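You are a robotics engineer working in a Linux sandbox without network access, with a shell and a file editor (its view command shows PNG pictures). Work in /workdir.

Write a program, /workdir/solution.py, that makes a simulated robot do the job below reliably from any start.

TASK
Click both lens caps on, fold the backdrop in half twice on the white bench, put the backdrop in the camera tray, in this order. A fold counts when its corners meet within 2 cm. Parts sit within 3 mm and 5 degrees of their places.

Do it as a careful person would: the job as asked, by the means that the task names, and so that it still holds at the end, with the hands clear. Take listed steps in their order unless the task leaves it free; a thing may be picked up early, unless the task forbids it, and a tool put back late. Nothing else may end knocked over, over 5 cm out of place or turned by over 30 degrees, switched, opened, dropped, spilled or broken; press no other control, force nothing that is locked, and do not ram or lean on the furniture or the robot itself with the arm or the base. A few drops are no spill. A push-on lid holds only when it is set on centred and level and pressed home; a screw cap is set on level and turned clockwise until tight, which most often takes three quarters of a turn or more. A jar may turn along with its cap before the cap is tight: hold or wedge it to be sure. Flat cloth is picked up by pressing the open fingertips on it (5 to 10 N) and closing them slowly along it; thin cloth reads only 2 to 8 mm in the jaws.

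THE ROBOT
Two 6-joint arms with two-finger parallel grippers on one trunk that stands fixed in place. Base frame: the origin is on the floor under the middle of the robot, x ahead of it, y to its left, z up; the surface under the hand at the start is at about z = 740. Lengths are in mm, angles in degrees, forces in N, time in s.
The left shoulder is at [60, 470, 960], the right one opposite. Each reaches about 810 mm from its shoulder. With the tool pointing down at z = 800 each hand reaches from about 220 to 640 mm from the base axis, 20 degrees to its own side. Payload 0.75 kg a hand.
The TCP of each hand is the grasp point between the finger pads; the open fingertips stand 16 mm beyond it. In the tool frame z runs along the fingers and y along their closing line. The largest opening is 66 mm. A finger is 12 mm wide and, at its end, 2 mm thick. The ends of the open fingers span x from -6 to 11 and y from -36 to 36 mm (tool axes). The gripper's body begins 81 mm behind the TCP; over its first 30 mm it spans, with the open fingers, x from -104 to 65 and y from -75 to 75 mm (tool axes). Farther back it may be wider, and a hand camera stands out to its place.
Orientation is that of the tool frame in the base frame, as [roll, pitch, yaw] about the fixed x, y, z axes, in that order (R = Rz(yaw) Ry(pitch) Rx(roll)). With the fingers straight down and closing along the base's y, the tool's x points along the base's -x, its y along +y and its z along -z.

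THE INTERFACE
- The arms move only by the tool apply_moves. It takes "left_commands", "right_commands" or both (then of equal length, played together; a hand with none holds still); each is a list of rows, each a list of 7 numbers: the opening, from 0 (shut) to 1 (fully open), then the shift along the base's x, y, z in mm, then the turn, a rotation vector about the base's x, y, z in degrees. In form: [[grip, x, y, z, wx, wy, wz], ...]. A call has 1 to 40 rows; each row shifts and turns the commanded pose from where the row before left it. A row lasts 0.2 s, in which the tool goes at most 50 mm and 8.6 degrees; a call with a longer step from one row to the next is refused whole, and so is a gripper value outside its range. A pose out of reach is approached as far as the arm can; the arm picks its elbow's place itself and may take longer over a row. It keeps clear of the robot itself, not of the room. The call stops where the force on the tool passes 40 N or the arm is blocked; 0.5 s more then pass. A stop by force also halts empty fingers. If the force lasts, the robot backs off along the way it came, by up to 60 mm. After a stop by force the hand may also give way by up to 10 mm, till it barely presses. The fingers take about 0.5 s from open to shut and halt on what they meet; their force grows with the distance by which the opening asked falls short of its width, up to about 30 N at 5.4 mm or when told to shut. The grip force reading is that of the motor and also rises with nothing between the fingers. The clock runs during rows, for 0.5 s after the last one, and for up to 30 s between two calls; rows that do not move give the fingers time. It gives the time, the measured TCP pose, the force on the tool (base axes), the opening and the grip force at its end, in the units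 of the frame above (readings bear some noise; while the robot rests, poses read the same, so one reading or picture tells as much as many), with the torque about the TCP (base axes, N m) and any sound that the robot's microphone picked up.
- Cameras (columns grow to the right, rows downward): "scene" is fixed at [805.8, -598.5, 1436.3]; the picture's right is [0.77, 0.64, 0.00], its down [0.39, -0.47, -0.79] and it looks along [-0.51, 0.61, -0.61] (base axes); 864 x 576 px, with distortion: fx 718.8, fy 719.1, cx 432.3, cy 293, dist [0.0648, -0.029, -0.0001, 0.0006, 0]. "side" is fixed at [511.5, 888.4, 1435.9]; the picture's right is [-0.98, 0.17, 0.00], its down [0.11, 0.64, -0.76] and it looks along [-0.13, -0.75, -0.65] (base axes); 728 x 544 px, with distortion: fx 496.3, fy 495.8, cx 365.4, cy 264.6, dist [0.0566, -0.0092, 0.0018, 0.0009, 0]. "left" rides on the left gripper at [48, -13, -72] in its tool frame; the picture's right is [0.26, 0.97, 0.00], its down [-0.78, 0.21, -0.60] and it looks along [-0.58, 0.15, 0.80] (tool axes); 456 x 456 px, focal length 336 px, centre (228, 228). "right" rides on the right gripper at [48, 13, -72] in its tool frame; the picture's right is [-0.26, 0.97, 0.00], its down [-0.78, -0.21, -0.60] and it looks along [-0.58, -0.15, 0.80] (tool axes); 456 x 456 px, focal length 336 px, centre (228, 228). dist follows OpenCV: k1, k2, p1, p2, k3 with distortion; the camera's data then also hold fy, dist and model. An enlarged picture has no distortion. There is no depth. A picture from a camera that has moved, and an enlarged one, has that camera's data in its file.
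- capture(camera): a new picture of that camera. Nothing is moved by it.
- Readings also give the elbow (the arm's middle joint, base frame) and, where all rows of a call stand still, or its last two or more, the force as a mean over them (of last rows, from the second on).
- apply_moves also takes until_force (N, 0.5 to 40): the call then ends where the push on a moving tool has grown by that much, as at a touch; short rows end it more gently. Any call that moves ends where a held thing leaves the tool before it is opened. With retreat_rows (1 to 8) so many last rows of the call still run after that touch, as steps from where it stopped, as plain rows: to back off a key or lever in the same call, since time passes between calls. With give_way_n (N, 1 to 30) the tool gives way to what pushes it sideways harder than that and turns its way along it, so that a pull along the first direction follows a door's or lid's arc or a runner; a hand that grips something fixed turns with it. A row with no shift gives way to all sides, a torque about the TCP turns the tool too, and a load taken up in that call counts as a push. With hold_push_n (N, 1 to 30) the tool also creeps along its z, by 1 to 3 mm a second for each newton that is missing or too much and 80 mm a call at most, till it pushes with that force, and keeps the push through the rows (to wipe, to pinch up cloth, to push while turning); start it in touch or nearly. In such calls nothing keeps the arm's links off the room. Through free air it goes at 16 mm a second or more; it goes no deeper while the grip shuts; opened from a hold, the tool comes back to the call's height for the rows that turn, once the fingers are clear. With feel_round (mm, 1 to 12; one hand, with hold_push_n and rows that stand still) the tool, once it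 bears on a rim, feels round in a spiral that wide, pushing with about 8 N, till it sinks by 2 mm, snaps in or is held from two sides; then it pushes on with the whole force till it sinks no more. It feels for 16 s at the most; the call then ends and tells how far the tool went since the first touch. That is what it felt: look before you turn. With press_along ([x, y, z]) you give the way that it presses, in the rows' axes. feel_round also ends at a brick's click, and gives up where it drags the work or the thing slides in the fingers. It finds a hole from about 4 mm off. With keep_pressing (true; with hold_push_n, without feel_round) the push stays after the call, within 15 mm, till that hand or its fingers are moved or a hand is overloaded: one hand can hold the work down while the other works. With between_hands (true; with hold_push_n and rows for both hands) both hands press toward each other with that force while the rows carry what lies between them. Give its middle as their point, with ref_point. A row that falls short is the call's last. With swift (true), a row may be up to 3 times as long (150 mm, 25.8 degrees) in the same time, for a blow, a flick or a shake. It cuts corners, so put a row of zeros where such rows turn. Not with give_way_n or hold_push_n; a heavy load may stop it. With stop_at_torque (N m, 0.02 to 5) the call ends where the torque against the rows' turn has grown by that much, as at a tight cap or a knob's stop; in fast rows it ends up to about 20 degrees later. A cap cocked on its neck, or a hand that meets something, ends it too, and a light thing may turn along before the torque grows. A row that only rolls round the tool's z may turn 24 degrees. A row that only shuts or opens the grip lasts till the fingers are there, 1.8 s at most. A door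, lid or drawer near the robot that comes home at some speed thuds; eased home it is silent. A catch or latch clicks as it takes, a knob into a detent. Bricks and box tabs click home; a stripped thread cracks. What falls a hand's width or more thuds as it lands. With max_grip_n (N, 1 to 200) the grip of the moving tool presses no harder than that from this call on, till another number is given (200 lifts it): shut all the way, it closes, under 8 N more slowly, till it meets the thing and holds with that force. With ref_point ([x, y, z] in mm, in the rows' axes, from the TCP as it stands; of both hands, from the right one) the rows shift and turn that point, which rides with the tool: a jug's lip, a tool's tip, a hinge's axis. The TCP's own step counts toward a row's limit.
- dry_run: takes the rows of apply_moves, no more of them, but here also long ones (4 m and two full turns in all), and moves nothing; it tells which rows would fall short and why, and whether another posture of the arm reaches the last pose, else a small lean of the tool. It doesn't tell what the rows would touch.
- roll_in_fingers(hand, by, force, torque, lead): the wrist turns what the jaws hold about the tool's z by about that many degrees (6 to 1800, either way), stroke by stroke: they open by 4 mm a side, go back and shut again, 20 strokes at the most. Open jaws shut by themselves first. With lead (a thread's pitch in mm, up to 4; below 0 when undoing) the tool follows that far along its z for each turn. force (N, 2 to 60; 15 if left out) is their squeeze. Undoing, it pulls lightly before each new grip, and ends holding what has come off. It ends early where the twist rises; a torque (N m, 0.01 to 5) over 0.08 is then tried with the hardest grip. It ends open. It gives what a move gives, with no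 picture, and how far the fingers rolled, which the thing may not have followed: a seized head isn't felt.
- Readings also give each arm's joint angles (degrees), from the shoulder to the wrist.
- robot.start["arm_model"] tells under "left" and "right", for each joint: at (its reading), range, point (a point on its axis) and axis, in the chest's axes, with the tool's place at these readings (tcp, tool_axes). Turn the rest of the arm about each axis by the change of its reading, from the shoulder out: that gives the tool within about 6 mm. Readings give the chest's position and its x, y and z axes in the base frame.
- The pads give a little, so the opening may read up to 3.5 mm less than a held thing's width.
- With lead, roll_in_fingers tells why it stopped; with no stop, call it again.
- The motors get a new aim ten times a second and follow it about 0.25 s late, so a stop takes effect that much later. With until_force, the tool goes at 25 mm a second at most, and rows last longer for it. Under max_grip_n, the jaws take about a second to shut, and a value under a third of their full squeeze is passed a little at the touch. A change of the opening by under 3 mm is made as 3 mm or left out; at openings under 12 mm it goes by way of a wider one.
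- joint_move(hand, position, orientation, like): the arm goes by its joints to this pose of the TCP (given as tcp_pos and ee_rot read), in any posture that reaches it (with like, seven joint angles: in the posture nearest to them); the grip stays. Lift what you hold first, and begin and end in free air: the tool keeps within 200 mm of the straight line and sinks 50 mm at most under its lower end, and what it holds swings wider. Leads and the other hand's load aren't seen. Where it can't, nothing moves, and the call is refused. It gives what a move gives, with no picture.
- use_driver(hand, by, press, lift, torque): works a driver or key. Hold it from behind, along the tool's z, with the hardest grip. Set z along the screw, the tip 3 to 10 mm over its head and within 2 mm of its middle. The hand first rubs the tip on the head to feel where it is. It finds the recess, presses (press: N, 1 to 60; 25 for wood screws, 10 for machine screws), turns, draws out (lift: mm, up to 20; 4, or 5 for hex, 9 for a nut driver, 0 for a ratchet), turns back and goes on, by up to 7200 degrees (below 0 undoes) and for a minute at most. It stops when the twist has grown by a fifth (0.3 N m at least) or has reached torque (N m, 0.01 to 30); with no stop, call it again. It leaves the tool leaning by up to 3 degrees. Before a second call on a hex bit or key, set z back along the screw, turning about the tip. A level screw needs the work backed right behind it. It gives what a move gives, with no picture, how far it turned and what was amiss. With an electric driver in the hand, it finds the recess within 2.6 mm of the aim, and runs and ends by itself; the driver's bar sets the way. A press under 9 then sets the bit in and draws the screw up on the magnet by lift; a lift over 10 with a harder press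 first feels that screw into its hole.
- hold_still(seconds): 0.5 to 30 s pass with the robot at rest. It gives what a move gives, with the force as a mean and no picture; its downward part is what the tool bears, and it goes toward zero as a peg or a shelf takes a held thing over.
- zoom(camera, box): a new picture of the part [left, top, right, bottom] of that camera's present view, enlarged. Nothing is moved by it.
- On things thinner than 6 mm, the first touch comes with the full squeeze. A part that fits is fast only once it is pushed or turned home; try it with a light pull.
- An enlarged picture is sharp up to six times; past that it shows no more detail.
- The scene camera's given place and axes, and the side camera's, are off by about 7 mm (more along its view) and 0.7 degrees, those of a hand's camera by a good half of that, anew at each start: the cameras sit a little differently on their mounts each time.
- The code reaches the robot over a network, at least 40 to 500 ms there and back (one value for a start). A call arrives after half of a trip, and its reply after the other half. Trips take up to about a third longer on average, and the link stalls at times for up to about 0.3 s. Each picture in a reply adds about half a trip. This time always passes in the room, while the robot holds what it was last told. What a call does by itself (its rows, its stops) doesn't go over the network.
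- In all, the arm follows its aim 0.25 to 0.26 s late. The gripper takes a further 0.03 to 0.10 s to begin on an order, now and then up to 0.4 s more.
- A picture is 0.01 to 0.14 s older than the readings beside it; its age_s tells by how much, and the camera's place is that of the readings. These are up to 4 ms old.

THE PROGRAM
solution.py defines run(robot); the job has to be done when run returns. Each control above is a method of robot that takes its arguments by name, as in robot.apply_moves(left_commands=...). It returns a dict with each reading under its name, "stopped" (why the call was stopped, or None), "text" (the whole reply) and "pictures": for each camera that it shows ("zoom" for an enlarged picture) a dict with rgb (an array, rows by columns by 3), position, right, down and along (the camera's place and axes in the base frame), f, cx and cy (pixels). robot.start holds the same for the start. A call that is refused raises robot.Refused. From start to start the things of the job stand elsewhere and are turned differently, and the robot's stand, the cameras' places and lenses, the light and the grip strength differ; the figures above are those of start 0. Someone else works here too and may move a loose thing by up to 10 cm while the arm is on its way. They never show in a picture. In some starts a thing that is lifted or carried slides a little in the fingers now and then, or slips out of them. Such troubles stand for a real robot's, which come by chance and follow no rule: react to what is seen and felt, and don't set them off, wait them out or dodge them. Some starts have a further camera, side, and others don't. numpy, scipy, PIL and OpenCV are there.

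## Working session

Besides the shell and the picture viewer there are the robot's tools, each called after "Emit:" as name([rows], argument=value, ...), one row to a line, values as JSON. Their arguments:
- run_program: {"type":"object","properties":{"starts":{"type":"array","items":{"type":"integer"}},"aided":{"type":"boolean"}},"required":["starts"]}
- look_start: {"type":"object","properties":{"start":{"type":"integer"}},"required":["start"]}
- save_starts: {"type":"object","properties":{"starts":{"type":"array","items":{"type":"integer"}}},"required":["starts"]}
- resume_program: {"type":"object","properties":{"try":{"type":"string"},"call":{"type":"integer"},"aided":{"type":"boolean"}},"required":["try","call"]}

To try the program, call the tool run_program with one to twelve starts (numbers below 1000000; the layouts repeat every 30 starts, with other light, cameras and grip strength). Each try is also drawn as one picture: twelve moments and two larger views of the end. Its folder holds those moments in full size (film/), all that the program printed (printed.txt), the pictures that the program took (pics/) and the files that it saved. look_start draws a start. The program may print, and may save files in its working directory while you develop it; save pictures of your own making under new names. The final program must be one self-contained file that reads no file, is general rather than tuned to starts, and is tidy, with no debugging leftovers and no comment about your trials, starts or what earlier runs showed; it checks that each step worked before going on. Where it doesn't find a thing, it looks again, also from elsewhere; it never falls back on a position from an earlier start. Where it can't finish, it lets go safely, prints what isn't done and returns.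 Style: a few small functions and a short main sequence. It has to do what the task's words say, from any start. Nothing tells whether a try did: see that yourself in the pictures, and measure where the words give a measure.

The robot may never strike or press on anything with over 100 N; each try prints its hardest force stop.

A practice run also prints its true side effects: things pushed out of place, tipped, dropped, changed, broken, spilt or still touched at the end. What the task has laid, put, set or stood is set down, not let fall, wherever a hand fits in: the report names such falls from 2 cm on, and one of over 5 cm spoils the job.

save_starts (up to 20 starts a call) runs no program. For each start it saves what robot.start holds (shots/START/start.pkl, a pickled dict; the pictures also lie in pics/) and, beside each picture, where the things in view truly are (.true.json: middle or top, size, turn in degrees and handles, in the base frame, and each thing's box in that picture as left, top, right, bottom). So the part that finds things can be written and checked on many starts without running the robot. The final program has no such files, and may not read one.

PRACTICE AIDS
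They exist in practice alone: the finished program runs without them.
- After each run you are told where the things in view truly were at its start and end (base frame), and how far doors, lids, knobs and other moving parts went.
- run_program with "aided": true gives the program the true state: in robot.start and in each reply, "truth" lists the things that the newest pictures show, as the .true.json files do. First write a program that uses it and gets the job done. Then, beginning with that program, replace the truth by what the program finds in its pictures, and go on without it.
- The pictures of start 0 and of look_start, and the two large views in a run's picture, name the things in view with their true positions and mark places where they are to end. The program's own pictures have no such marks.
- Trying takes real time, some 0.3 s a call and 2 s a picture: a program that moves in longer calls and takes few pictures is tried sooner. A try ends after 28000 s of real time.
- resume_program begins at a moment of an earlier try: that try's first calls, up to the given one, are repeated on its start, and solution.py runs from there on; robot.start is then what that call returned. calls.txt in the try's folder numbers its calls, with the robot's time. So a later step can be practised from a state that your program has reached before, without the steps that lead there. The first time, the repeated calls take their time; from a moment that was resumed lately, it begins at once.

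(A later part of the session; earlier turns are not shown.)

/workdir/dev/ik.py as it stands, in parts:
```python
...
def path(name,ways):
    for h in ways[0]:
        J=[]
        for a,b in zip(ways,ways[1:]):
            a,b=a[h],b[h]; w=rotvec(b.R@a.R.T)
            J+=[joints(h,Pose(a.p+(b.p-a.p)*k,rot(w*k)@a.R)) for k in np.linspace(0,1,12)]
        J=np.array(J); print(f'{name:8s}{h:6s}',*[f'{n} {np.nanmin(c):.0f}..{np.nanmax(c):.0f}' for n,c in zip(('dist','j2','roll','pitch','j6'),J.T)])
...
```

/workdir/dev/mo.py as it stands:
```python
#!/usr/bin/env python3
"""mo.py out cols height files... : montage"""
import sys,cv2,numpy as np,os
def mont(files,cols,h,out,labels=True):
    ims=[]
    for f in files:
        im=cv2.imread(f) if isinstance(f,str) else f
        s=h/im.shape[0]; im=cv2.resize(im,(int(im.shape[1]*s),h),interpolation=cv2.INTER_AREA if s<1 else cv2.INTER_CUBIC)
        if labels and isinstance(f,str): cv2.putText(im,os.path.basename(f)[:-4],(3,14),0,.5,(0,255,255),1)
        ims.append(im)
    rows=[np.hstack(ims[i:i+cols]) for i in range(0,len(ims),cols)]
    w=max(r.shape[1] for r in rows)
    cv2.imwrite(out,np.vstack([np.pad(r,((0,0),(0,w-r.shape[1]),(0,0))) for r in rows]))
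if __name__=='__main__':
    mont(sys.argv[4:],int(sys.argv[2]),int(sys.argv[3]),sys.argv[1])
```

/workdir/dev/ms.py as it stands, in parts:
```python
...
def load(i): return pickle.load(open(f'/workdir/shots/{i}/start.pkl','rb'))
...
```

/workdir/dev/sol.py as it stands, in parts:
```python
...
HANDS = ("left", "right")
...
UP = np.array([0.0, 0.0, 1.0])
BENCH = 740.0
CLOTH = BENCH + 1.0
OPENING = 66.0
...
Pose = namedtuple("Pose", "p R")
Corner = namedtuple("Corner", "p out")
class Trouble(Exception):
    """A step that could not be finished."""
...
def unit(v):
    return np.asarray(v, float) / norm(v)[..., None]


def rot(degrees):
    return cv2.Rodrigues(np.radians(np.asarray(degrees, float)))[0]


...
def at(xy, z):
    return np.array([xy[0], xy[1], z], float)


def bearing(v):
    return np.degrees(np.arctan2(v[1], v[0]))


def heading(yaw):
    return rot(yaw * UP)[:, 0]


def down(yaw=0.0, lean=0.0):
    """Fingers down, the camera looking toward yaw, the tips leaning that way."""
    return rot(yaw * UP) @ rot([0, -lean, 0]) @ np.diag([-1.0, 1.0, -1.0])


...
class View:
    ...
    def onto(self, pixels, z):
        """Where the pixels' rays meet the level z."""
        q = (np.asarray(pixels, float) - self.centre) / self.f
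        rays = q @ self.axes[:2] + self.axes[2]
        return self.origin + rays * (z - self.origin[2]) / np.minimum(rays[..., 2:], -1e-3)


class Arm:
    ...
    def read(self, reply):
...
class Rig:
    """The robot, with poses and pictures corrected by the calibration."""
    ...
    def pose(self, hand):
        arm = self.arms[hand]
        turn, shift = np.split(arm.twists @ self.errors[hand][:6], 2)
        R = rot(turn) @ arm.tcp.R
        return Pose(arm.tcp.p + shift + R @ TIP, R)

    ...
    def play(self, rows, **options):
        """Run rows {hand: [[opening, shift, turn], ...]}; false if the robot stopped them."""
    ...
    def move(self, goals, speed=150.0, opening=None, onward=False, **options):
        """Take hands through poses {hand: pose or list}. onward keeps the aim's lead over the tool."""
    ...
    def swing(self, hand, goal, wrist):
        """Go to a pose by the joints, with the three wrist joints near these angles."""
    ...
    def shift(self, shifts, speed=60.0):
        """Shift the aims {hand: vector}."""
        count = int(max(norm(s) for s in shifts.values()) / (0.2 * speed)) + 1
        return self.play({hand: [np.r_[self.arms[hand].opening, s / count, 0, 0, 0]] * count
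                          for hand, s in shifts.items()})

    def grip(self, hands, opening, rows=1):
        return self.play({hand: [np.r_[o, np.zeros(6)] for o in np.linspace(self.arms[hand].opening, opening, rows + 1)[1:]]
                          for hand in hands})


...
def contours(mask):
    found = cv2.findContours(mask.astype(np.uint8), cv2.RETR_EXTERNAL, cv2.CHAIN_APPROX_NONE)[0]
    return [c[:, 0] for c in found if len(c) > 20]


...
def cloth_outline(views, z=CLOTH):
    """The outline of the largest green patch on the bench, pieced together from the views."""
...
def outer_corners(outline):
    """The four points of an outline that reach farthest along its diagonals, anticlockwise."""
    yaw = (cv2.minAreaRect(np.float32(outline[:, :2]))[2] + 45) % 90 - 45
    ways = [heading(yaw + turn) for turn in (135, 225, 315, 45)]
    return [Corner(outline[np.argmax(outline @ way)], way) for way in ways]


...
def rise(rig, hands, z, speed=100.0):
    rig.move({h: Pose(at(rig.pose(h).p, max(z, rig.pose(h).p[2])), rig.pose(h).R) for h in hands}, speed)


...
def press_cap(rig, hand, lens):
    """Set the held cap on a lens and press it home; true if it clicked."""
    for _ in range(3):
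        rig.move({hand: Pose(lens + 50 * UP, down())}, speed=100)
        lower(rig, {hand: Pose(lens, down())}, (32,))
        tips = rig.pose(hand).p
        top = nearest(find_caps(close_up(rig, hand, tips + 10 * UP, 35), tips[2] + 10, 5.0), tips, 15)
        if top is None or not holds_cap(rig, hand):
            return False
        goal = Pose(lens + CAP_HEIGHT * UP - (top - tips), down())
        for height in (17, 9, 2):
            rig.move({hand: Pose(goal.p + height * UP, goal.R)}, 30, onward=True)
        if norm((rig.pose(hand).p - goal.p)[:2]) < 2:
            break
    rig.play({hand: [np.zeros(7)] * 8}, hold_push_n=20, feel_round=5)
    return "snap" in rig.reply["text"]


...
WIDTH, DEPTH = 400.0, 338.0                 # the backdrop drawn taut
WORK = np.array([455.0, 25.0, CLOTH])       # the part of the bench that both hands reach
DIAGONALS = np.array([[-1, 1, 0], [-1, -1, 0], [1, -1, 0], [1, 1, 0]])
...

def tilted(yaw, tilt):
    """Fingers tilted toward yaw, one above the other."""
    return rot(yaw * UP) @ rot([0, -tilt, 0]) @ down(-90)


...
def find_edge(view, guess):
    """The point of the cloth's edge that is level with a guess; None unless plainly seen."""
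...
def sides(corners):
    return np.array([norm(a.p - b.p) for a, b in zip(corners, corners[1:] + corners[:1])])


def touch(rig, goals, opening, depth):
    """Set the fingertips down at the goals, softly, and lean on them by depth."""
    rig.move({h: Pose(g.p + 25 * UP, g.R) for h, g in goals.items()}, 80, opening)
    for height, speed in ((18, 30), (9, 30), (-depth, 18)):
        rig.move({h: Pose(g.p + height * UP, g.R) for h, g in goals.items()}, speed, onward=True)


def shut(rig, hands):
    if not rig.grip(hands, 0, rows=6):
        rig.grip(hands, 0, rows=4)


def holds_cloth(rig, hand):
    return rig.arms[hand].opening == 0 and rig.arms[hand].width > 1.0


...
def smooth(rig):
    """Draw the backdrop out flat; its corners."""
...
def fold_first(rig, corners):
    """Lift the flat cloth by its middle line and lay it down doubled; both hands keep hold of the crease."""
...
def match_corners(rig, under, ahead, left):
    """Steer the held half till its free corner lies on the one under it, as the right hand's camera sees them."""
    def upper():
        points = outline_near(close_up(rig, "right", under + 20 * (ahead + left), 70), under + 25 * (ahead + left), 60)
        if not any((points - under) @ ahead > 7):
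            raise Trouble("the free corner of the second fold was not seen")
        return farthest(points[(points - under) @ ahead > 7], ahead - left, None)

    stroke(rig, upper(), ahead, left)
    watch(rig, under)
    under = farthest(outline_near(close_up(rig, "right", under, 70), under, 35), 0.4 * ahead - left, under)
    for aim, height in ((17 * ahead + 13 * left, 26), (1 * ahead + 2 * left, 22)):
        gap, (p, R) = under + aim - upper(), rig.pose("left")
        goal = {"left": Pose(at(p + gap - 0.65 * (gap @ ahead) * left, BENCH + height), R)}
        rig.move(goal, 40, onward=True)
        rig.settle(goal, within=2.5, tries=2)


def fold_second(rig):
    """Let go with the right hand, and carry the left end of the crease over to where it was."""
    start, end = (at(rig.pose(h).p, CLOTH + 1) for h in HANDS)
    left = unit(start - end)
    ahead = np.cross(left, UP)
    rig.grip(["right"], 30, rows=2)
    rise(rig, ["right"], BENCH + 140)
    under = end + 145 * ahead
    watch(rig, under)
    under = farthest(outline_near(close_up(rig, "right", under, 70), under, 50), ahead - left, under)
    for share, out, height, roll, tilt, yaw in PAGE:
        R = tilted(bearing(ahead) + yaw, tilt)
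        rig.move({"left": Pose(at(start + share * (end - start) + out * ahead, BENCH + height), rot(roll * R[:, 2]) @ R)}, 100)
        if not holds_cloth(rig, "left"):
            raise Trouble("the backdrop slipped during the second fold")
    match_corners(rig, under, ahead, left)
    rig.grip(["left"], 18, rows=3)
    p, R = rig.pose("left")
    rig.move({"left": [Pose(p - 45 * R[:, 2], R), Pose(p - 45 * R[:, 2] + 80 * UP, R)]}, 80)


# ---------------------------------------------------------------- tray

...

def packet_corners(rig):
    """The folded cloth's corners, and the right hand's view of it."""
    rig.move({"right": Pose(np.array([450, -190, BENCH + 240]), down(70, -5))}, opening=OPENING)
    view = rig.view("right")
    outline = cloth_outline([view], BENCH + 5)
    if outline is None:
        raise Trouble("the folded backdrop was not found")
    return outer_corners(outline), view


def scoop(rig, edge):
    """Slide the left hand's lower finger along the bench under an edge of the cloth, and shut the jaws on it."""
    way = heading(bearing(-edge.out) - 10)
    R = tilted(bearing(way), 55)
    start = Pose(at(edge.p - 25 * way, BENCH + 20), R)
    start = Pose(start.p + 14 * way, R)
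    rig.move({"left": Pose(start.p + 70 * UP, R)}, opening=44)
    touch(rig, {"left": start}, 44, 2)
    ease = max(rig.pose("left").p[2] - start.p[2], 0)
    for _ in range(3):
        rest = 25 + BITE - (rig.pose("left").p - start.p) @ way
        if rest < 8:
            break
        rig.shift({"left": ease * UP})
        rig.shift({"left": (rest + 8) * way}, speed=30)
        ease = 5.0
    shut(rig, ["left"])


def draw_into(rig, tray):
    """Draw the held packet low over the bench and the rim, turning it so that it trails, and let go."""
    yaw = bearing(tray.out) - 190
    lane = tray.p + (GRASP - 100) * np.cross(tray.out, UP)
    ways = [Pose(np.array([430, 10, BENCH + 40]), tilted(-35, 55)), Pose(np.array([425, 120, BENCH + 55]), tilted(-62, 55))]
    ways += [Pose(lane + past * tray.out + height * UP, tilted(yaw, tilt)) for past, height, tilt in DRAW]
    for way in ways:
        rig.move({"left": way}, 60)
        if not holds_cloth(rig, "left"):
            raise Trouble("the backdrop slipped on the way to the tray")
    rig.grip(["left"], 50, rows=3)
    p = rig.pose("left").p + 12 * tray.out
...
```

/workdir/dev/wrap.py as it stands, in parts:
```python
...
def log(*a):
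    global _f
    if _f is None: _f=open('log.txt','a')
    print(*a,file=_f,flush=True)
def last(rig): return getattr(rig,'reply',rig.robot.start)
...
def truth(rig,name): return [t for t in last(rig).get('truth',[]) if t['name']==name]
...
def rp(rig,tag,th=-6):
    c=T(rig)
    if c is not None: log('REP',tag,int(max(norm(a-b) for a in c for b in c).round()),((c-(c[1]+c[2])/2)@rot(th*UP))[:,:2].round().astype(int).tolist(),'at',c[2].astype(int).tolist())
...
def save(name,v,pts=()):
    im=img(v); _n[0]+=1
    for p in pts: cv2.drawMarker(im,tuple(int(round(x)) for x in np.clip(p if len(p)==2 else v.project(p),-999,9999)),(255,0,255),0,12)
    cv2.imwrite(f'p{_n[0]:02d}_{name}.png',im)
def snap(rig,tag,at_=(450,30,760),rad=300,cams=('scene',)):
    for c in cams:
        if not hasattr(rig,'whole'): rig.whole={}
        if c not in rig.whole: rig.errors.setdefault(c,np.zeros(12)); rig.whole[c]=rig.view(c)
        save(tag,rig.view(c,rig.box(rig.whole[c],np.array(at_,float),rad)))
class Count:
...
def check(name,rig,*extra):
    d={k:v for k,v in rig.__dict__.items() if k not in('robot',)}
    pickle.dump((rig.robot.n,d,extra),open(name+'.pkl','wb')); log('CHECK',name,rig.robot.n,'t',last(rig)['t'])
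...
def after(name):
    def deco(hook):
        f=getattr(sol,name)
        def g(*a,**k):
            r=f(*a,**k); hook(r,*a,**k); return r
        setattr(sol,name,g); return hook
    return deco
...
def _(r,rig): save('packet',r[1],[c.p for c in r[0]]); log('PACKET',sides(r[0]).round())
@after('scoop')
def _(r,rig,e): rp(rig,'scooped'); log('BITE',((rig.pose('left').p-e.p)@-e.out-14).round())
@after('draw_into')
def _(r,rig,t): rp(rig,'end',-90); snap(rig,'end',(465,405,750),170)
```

```bash
cd /workdir; ls runs/040_start7 runs/040_start7/film; python3 dev/mo.py m.png 4 300 $(for s in 7 10 17 20 18 32 40; do ls runs/040_start$s/p*_end.png; done)
```

```text
runs/040_start7:
calls.txt
film
film.png
flat.pkl
lay1.pkl
log.txt
p01_far.png
p02_far.png
p03_far.png
p04_far.png
p05_far.png
p06_folded.png
p07_packet.png
p08_end.png
page.pkl
pics
printed.txt
solution.py

runs/040_start7/film:
00_0s.png
01_13s.png
02_36s.png
03_48s.png
04_67s.png
05_79s.png
06_97s.png
07_108s.png
08_130s.png
09_147s.png
10_184s.png
11_195s.png
```

View /workdir/m.png

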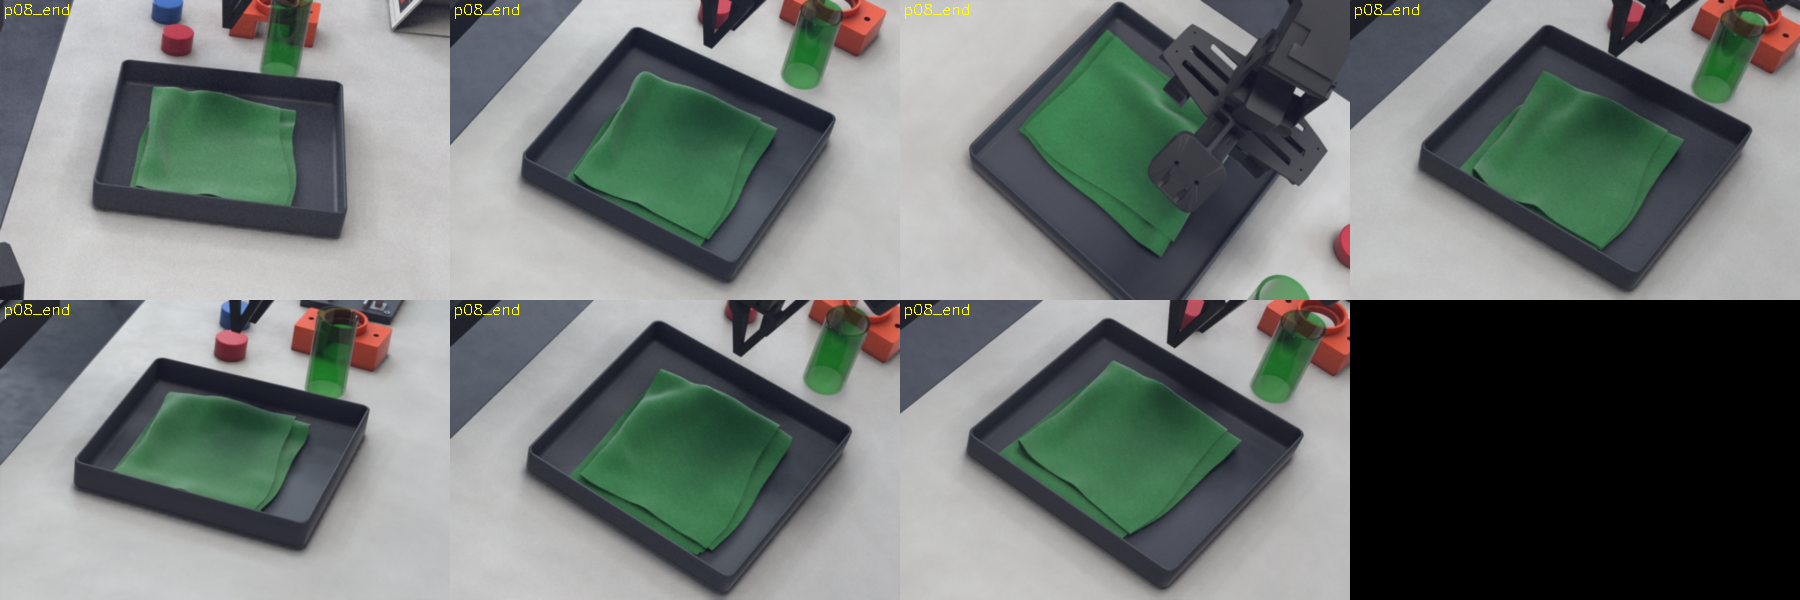

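```bash
cd /workdir; python3 dev/mo.py m.png 4 400 $(for s in 7 10 17 20 18 32 40 13; do ls runs/040_start$s/p*_packet.png; done); cat shots/7/pics/000_scene.true.json 2>/dev/null | python3 -c "
import json,sys
d=json.load(sys.stdin)
for t in (d if isinstance(d,list) else d.get('things',d)):
    print(t)
" | cut -c1-420
```

```text
{'name': 'lens cap', 'centre': [380.0, -228.0, 747.0], 'size': [41.0, 41.0, 15.0], 'yaw': -55.0, 'tilt': 0, 'foot_top_z': [740.0, 755.0], 'box': [445, 451, 475, 483]}
{'name': 'lens cap', 'centre': [288.0, -302.0, 747.0], 'size': [41.0, 41.0, 15.0], 'yaw': -90.0, 'tilt': 0, 'foot_top_z': [740.0, 755.0], 'box': [365, 487, 397, 522]}
{'name': 'backdrop', 'centre': [495.0, 29.0, 751.0], 'corners': [[592.0, 188.0, 741.0], [350.0, 154.0, 741.0], [403.0, -125.0, 741.0], [639.0, -96.0, 741.0]], 'top_z': 785.0, 'own_corners': [[350.0, 154.0, 741.0], [403.0, -125.0, 741.0], [639.0, -96.0, 741.0], [592.0, 188.0, 741.0]], 'lies_open': 0.53, 'box': [474, 282, 646, 424]}
{'name': 'white bench', 'top': [595.0, 470.0, 740.0], 'size': [1750.0, 680.0], 'yaw': -90.0}
{'name': 'backdrop tray', 'top': [465.0, 405.0, 744.0], 'size': [254.0, 254.0], 'yaw': -90.0}
{'name': 'camera tray', 'centre': [465.0, 405.0, 757.0], 'size': [260.0, 260.0, 35.0], 'yaw': -90.0, 'tilt': 0, 'foot_top_z': [740.0, 775.0], 'box': [477, 169, 613, 264]}
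```

View /workdir/m.png

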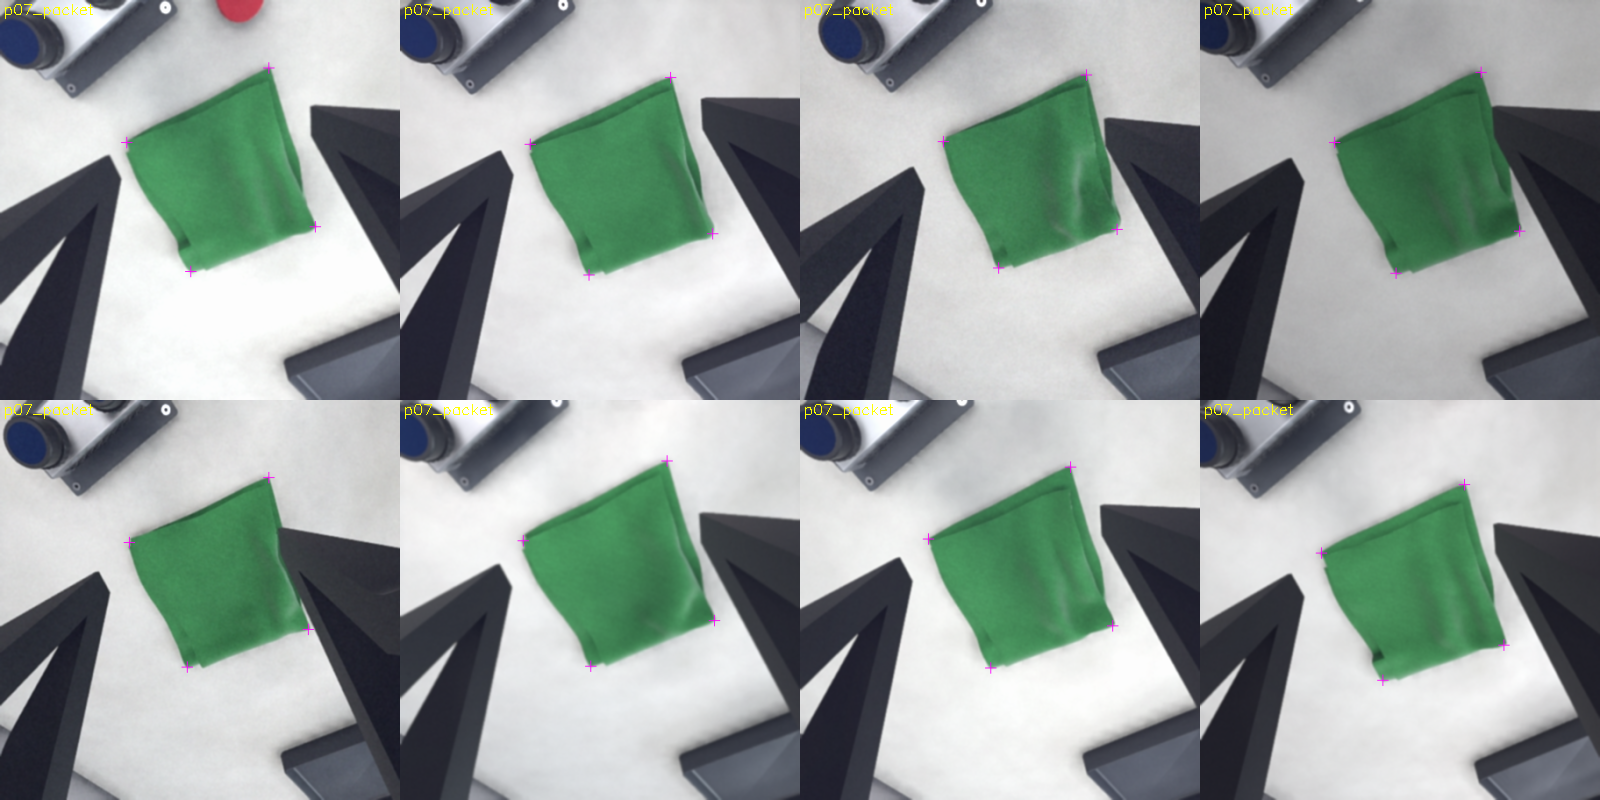

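```bash
cd /workdir
python3 - <<'E'
s=open('dev/sol.py').read()
i=s.index('# ---------------------------------------------------------------- tray')
s=s[:i]
s=s.replace('''def tilted(yaw, tilt):
    """Fingers tilted toward yaw, one above the other."""
    return rot(yaw * UP) @ rot([0, -tilt, 0]) @ down(-90)
''','''def tilted(yaw, tilt, roll=90):
    """Fingers tilted toward yaw and rolled about their length; at 90 one is above the other."""
    return rot(yaw * UP) @ rot([0, -tilt, 0]) @ down(roll)
''')
s=s.replace('''        R = tilted(bearing(ahead) + yaw, tilt)
        rig.move({"left": Pose(at(start + share * (end - start) + out * ahead, BENCH + height), rot(roll * R[:, 2]) @ R)}, 100)
''','''        p = at(start + share * (end - start) + out * ahead, BENCH + height)
        rig.move({"left": Pose(p, tilted(bearing(ahead) + yaw, tilt, -90 - roll))}, 100)
''')
s=s.replace("(1 * ahead + 2 * left, 22)","(-3 * left, 22)")
s=s.replace('''    rig.play({hand: [np.zeros(7)] * 8}, hold_push_n=20, feel_round=5)
    return "snap" in rig.reply["text"]
''','''    for force in (20, 30):
        rig.play({hand: [np.zeros(7)] * 8}, hold_push_n=force, feel_round=5)
        if "snap" in rig.reply["text"]:
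            return True
    return False
''')
s+='''def packet_corners(rig):
    """The folded cloth's corners, and the right hand's view of it."""
    rig.move({"right": Pose(WORK + [-5, -215, 240], down(70, -5))}, opening=OPENING)
    view = rig.view("right")
    outline = cloth_outline([view], BENCH + 5)
    if outline is None:
        raise Trouble("the folded backdrop was not found")
    return outer_corners(outline), view


def is_packet(corners):
    """Whether an outline with these corners is a quarter of the backdrop, with no layer standing out."""
    return all(abs(sides(corners) - PACKET) < 25)


def fold_backdrop(rig):
    fold_first(rig, smooth(rig))
    fold_second(rig)
    rig.swing("left", Pose(WORK + [-75, 125, 230], down(-30)), (0, 80, 0))
    if not is_packet(packet_corners(rig)[0]):
        raise Trouble("the folds came out uneven")


# ---------------------------------------------------------------- tray

TRAY, RIM = 260.0, BENCH + 35.0
SKEW = 12.0                                 # of the scooping fingers from square to the crease
# Working the lower finger in under the packet: inward, and along its crease.
SLICES = ((18, 10), (20, 60), (18, -50))
# Drawing the packet over the rim: the hand's way past the tray's middle, its height and tilt.
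DRAW = ((-305, 45, 55), (-197, 65, 50), (-127, 68, 45), (-67, 62, 45), (-17, 50, 45), (23, 40, 38), (50, 29, 32))


def find_tray(view, fingers):
    """The middle of a dark square of the tray's size, and the direction of its left side."""
    dark = (view.rgb.max(axis=2) < 0.66) & ~ndimage.binary_dilation(fingers, iterations=4)
    for pixels in contours(ndimage.binary_opening(dark, iterations=3)):
        middle, size, yaw = cv2.minAreaRect(np.float32(view.onto(pixels, RIM)[:, :2]))
        if max(abs(np.array(size) - TRAY)) < 25:
            return Corner(at(middle, BENCH), heading((yaw + 45) % 90 + 45))
    return None


def locate_tray(rig):
    """The tray and the left hand's view of it."""
    for x, y, yaw in ((400, 405, 0), (420, 340, 30), (380, 500, -20), (380, 250, 0)):
        rig.move({"left": Pose(np.array([x, y, BENCH + 300]), down(yaw, -15))}, 200, OPENING)
        view = rig.view("left")
        tray = find_tray(view, rig.fingers["left"])
        if tray is not None:
            return tray, view
    raise Trouble("the camera tray was not found")


def scoop(rig):
    """Take all the packet's layers by their crease; how far the hand is from the packet's middle along it."""
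    for _ in range(3):
        corners, view = packet_corners(rig)
        along = unit(corners[0].p - corners[3].p)
        way = np.cross(UP, along)
        guess = Corner(corners[3].p + 65 * along, -way)
        R = tilted(bearing(way) + SKEW, 56)
        start = Pose(at((find_edge(view, guess) or guess).p - 12 * way + 14 * heading(bearing(way) + SKEW), BENCH + 20), R)
        rig.move({"right": Pose(WORK + [-125, -355, 250], down())})
        rig.move({"left": Pose(start.p + 70 * UP, R)}, opening=44)
        touch(rig, {"left": start}, 44, 2)
        ease = max(rig.pose("left").p[2] - start.p[2], 0)
        for i, (inward, aside) in enumerate(SLICES):
            rig.shift({"left": inward * way + aside * along + ease * UP * (i == 0)}, 40)
        shut(rig, ["left"])
        if rig.arms["left"].width > 2.7:
            return (rig.pose("left").p - corners[3].p) @ along - PACKET[1] / 2
        rig.grip(["left"], 44, rows=3)
        rig.move({"left": [Pose(start.p - 15 * way + height * UP, R) for height in (5, 150)]}, 60)
    raise Trouble("the folded backdrop could not be picked up")


def draw_into(rig, tray, aside):
    """Draw the held packet low over the bench and the rim, so that it trails flat, and let go."""
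    yaw = bearing(-tray.out) + SKEW
    lane = tray.p + (aside - 5) * np.cross(UP, tray.out)
    for past, height, tilt in DRAW:
        rig.move({"left": Pose(lane + past * tray.out + height * UP, tilted(yaw, tilt))}, 60)
        if not holds_cloth(rig, "left"):
            raise Trouble("the backdrop slipped on the way to the tray")
    rig.grip(["left"], 50, rows=3)
    p = rig.pose("left").p + 8 * tray.out + 3 * UP
    rig.move({"left": [Pose(p, tilted(yaw, 25)), Pose(p, tilted(yaw - 10, 15)), Pose(p + 130 * UP, tilted(yaw - 15, 15))]}, 60, 56)


def stow(rig):
    tray, _ = locate_tray(rig)
    draw_into(rig, tray, scoop(rig))
    tray, view = locate_tray(rig)
    outline = cloth_outline([view], BENCH + 8)
    if outline is None or abs((outline - tray.p) @ rot(bearing(tray.out) * UP))[:, :2].max() > TRAY / 2:
        raise Trouble("the backdrop does not lie inside the tray")
    if not is_packet(outer_corners(outline)):
        raise Trouble("the folds shifted on the way to the tray")


# ---------------------------------------------------------------- the job

STEPS = ((calibrate, "calibrating"), (cap_lenses, "capping the lenses"),
         (fold_backdrop, "folding the backdrop"), (stow, "putting the backdrop in the tray"))


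def let_go(rig):
    """Lower whatever is held onto what lies below, open the fingers and lift the hands clear."""
    for hand in HANDS:
        if rig.arms[hand].opening == 0 and rig.arms[hand].width > 1.0:
            p, R = rig.pose(hand)
            rig.move({hand: Pose(at(p, BENCH + 5), R)}, 25, until_force=12)
        rig.grip([hand], 50, rows=3)
        rise(rig, [hand], BENCH + 200)


def run(robot):
    rig = Rig(robot)
    for number, (step, _) in enumerate(STEPS):
        try:
            step(rig)
        except (Trouble, robot.Refused) as trouble:
            print(f"Stopped because {trouble}. Not done: {', '.join(name for _, name in STEPS[number:])}.")
            let_go(rig)
            return
    print("The lens caps are on, and the backdrop lies folded in the camera tray.")
'''
s=s.replace('''WORK = np.array([455.0, 25.0, CLOTH])''','''PACKET = np.array([192.0, 165.0] * 2)       # its sides when folded twice
WORK = np.array([455.0, 25.0, CLOTH])''')
open('dev/sol.py','w').write(s)

w=open('dev/wrap.py').read()
i=w.index("@after('scoop')")
w=w[:i]+'''@after('scoop')
def _(r,rig): rp(rig,'scooped'); log('W',rig.arms['left'].width,'aside',round(r))
@after('draw_into')
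def _(r,rig,*a): rp(rig,'end',0); snap(rig,'end',(465,405,750),170)
@after('is_packet')
def _(r,c): log('ISPACKET',r,sides(c).round())
@after('locate_tray')
def _(r,rig): save('tray',r[1])
@after('locate_lenses')
def _(r,rig): log('LENSES',r[0],np.array(r[1]).round(1).tolist())
def caps(rig): return [t['centre']+[t.get('tilt')] for t in truth(rig,'lens cap')]
@after('pick_cap')
def _(r,rig,*a): log('CAPS',caps(rig),'t',last(rig)['t'])
def full(robot,rig=None,first=0):
    rig=G['rig']=rig or Rig(Count(robot))
    names=['cal','capped','page','stowed']
    for n,(step,name) in enumerate(STEPS):
        if n<first: continue
        try: step(rig)
        except (Trouble,robot.Refused) as e:
            log('TROUBLE',name,e); snap(rig,'trouble'); sol.let_go(rig); return
        check(names[n],rig)
        if n==1: log('CAPS',caps(rig)); snap(rig,'capped',(480,-250,780),170)
    log('DONE')
@after('smooth')
def _(r,rig): check('flat',rig,r)
@after('fold_first')
def _(r,rig,*a): check('lay1',rig)
'''
open('dev/wrap.py','w').write(w)
E
cat > solution.py <<'E'
import sys; sys.path.insert(0,'/workdir/dev')
from wrap import *
def run(robot): full(robot)
E
python3 - <<'E'
import sys; sys.path.insert(0,'/workdir/dev')
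import wrap; from sol import *
R=rot(-6*UP)@rot([0,-66,0])@down(-90); A=rot(45*R[:,2])@R
print(abs(A-tilted(-6,66,-135)).max())
E
```

```text
1.1102230246251565e-16
```

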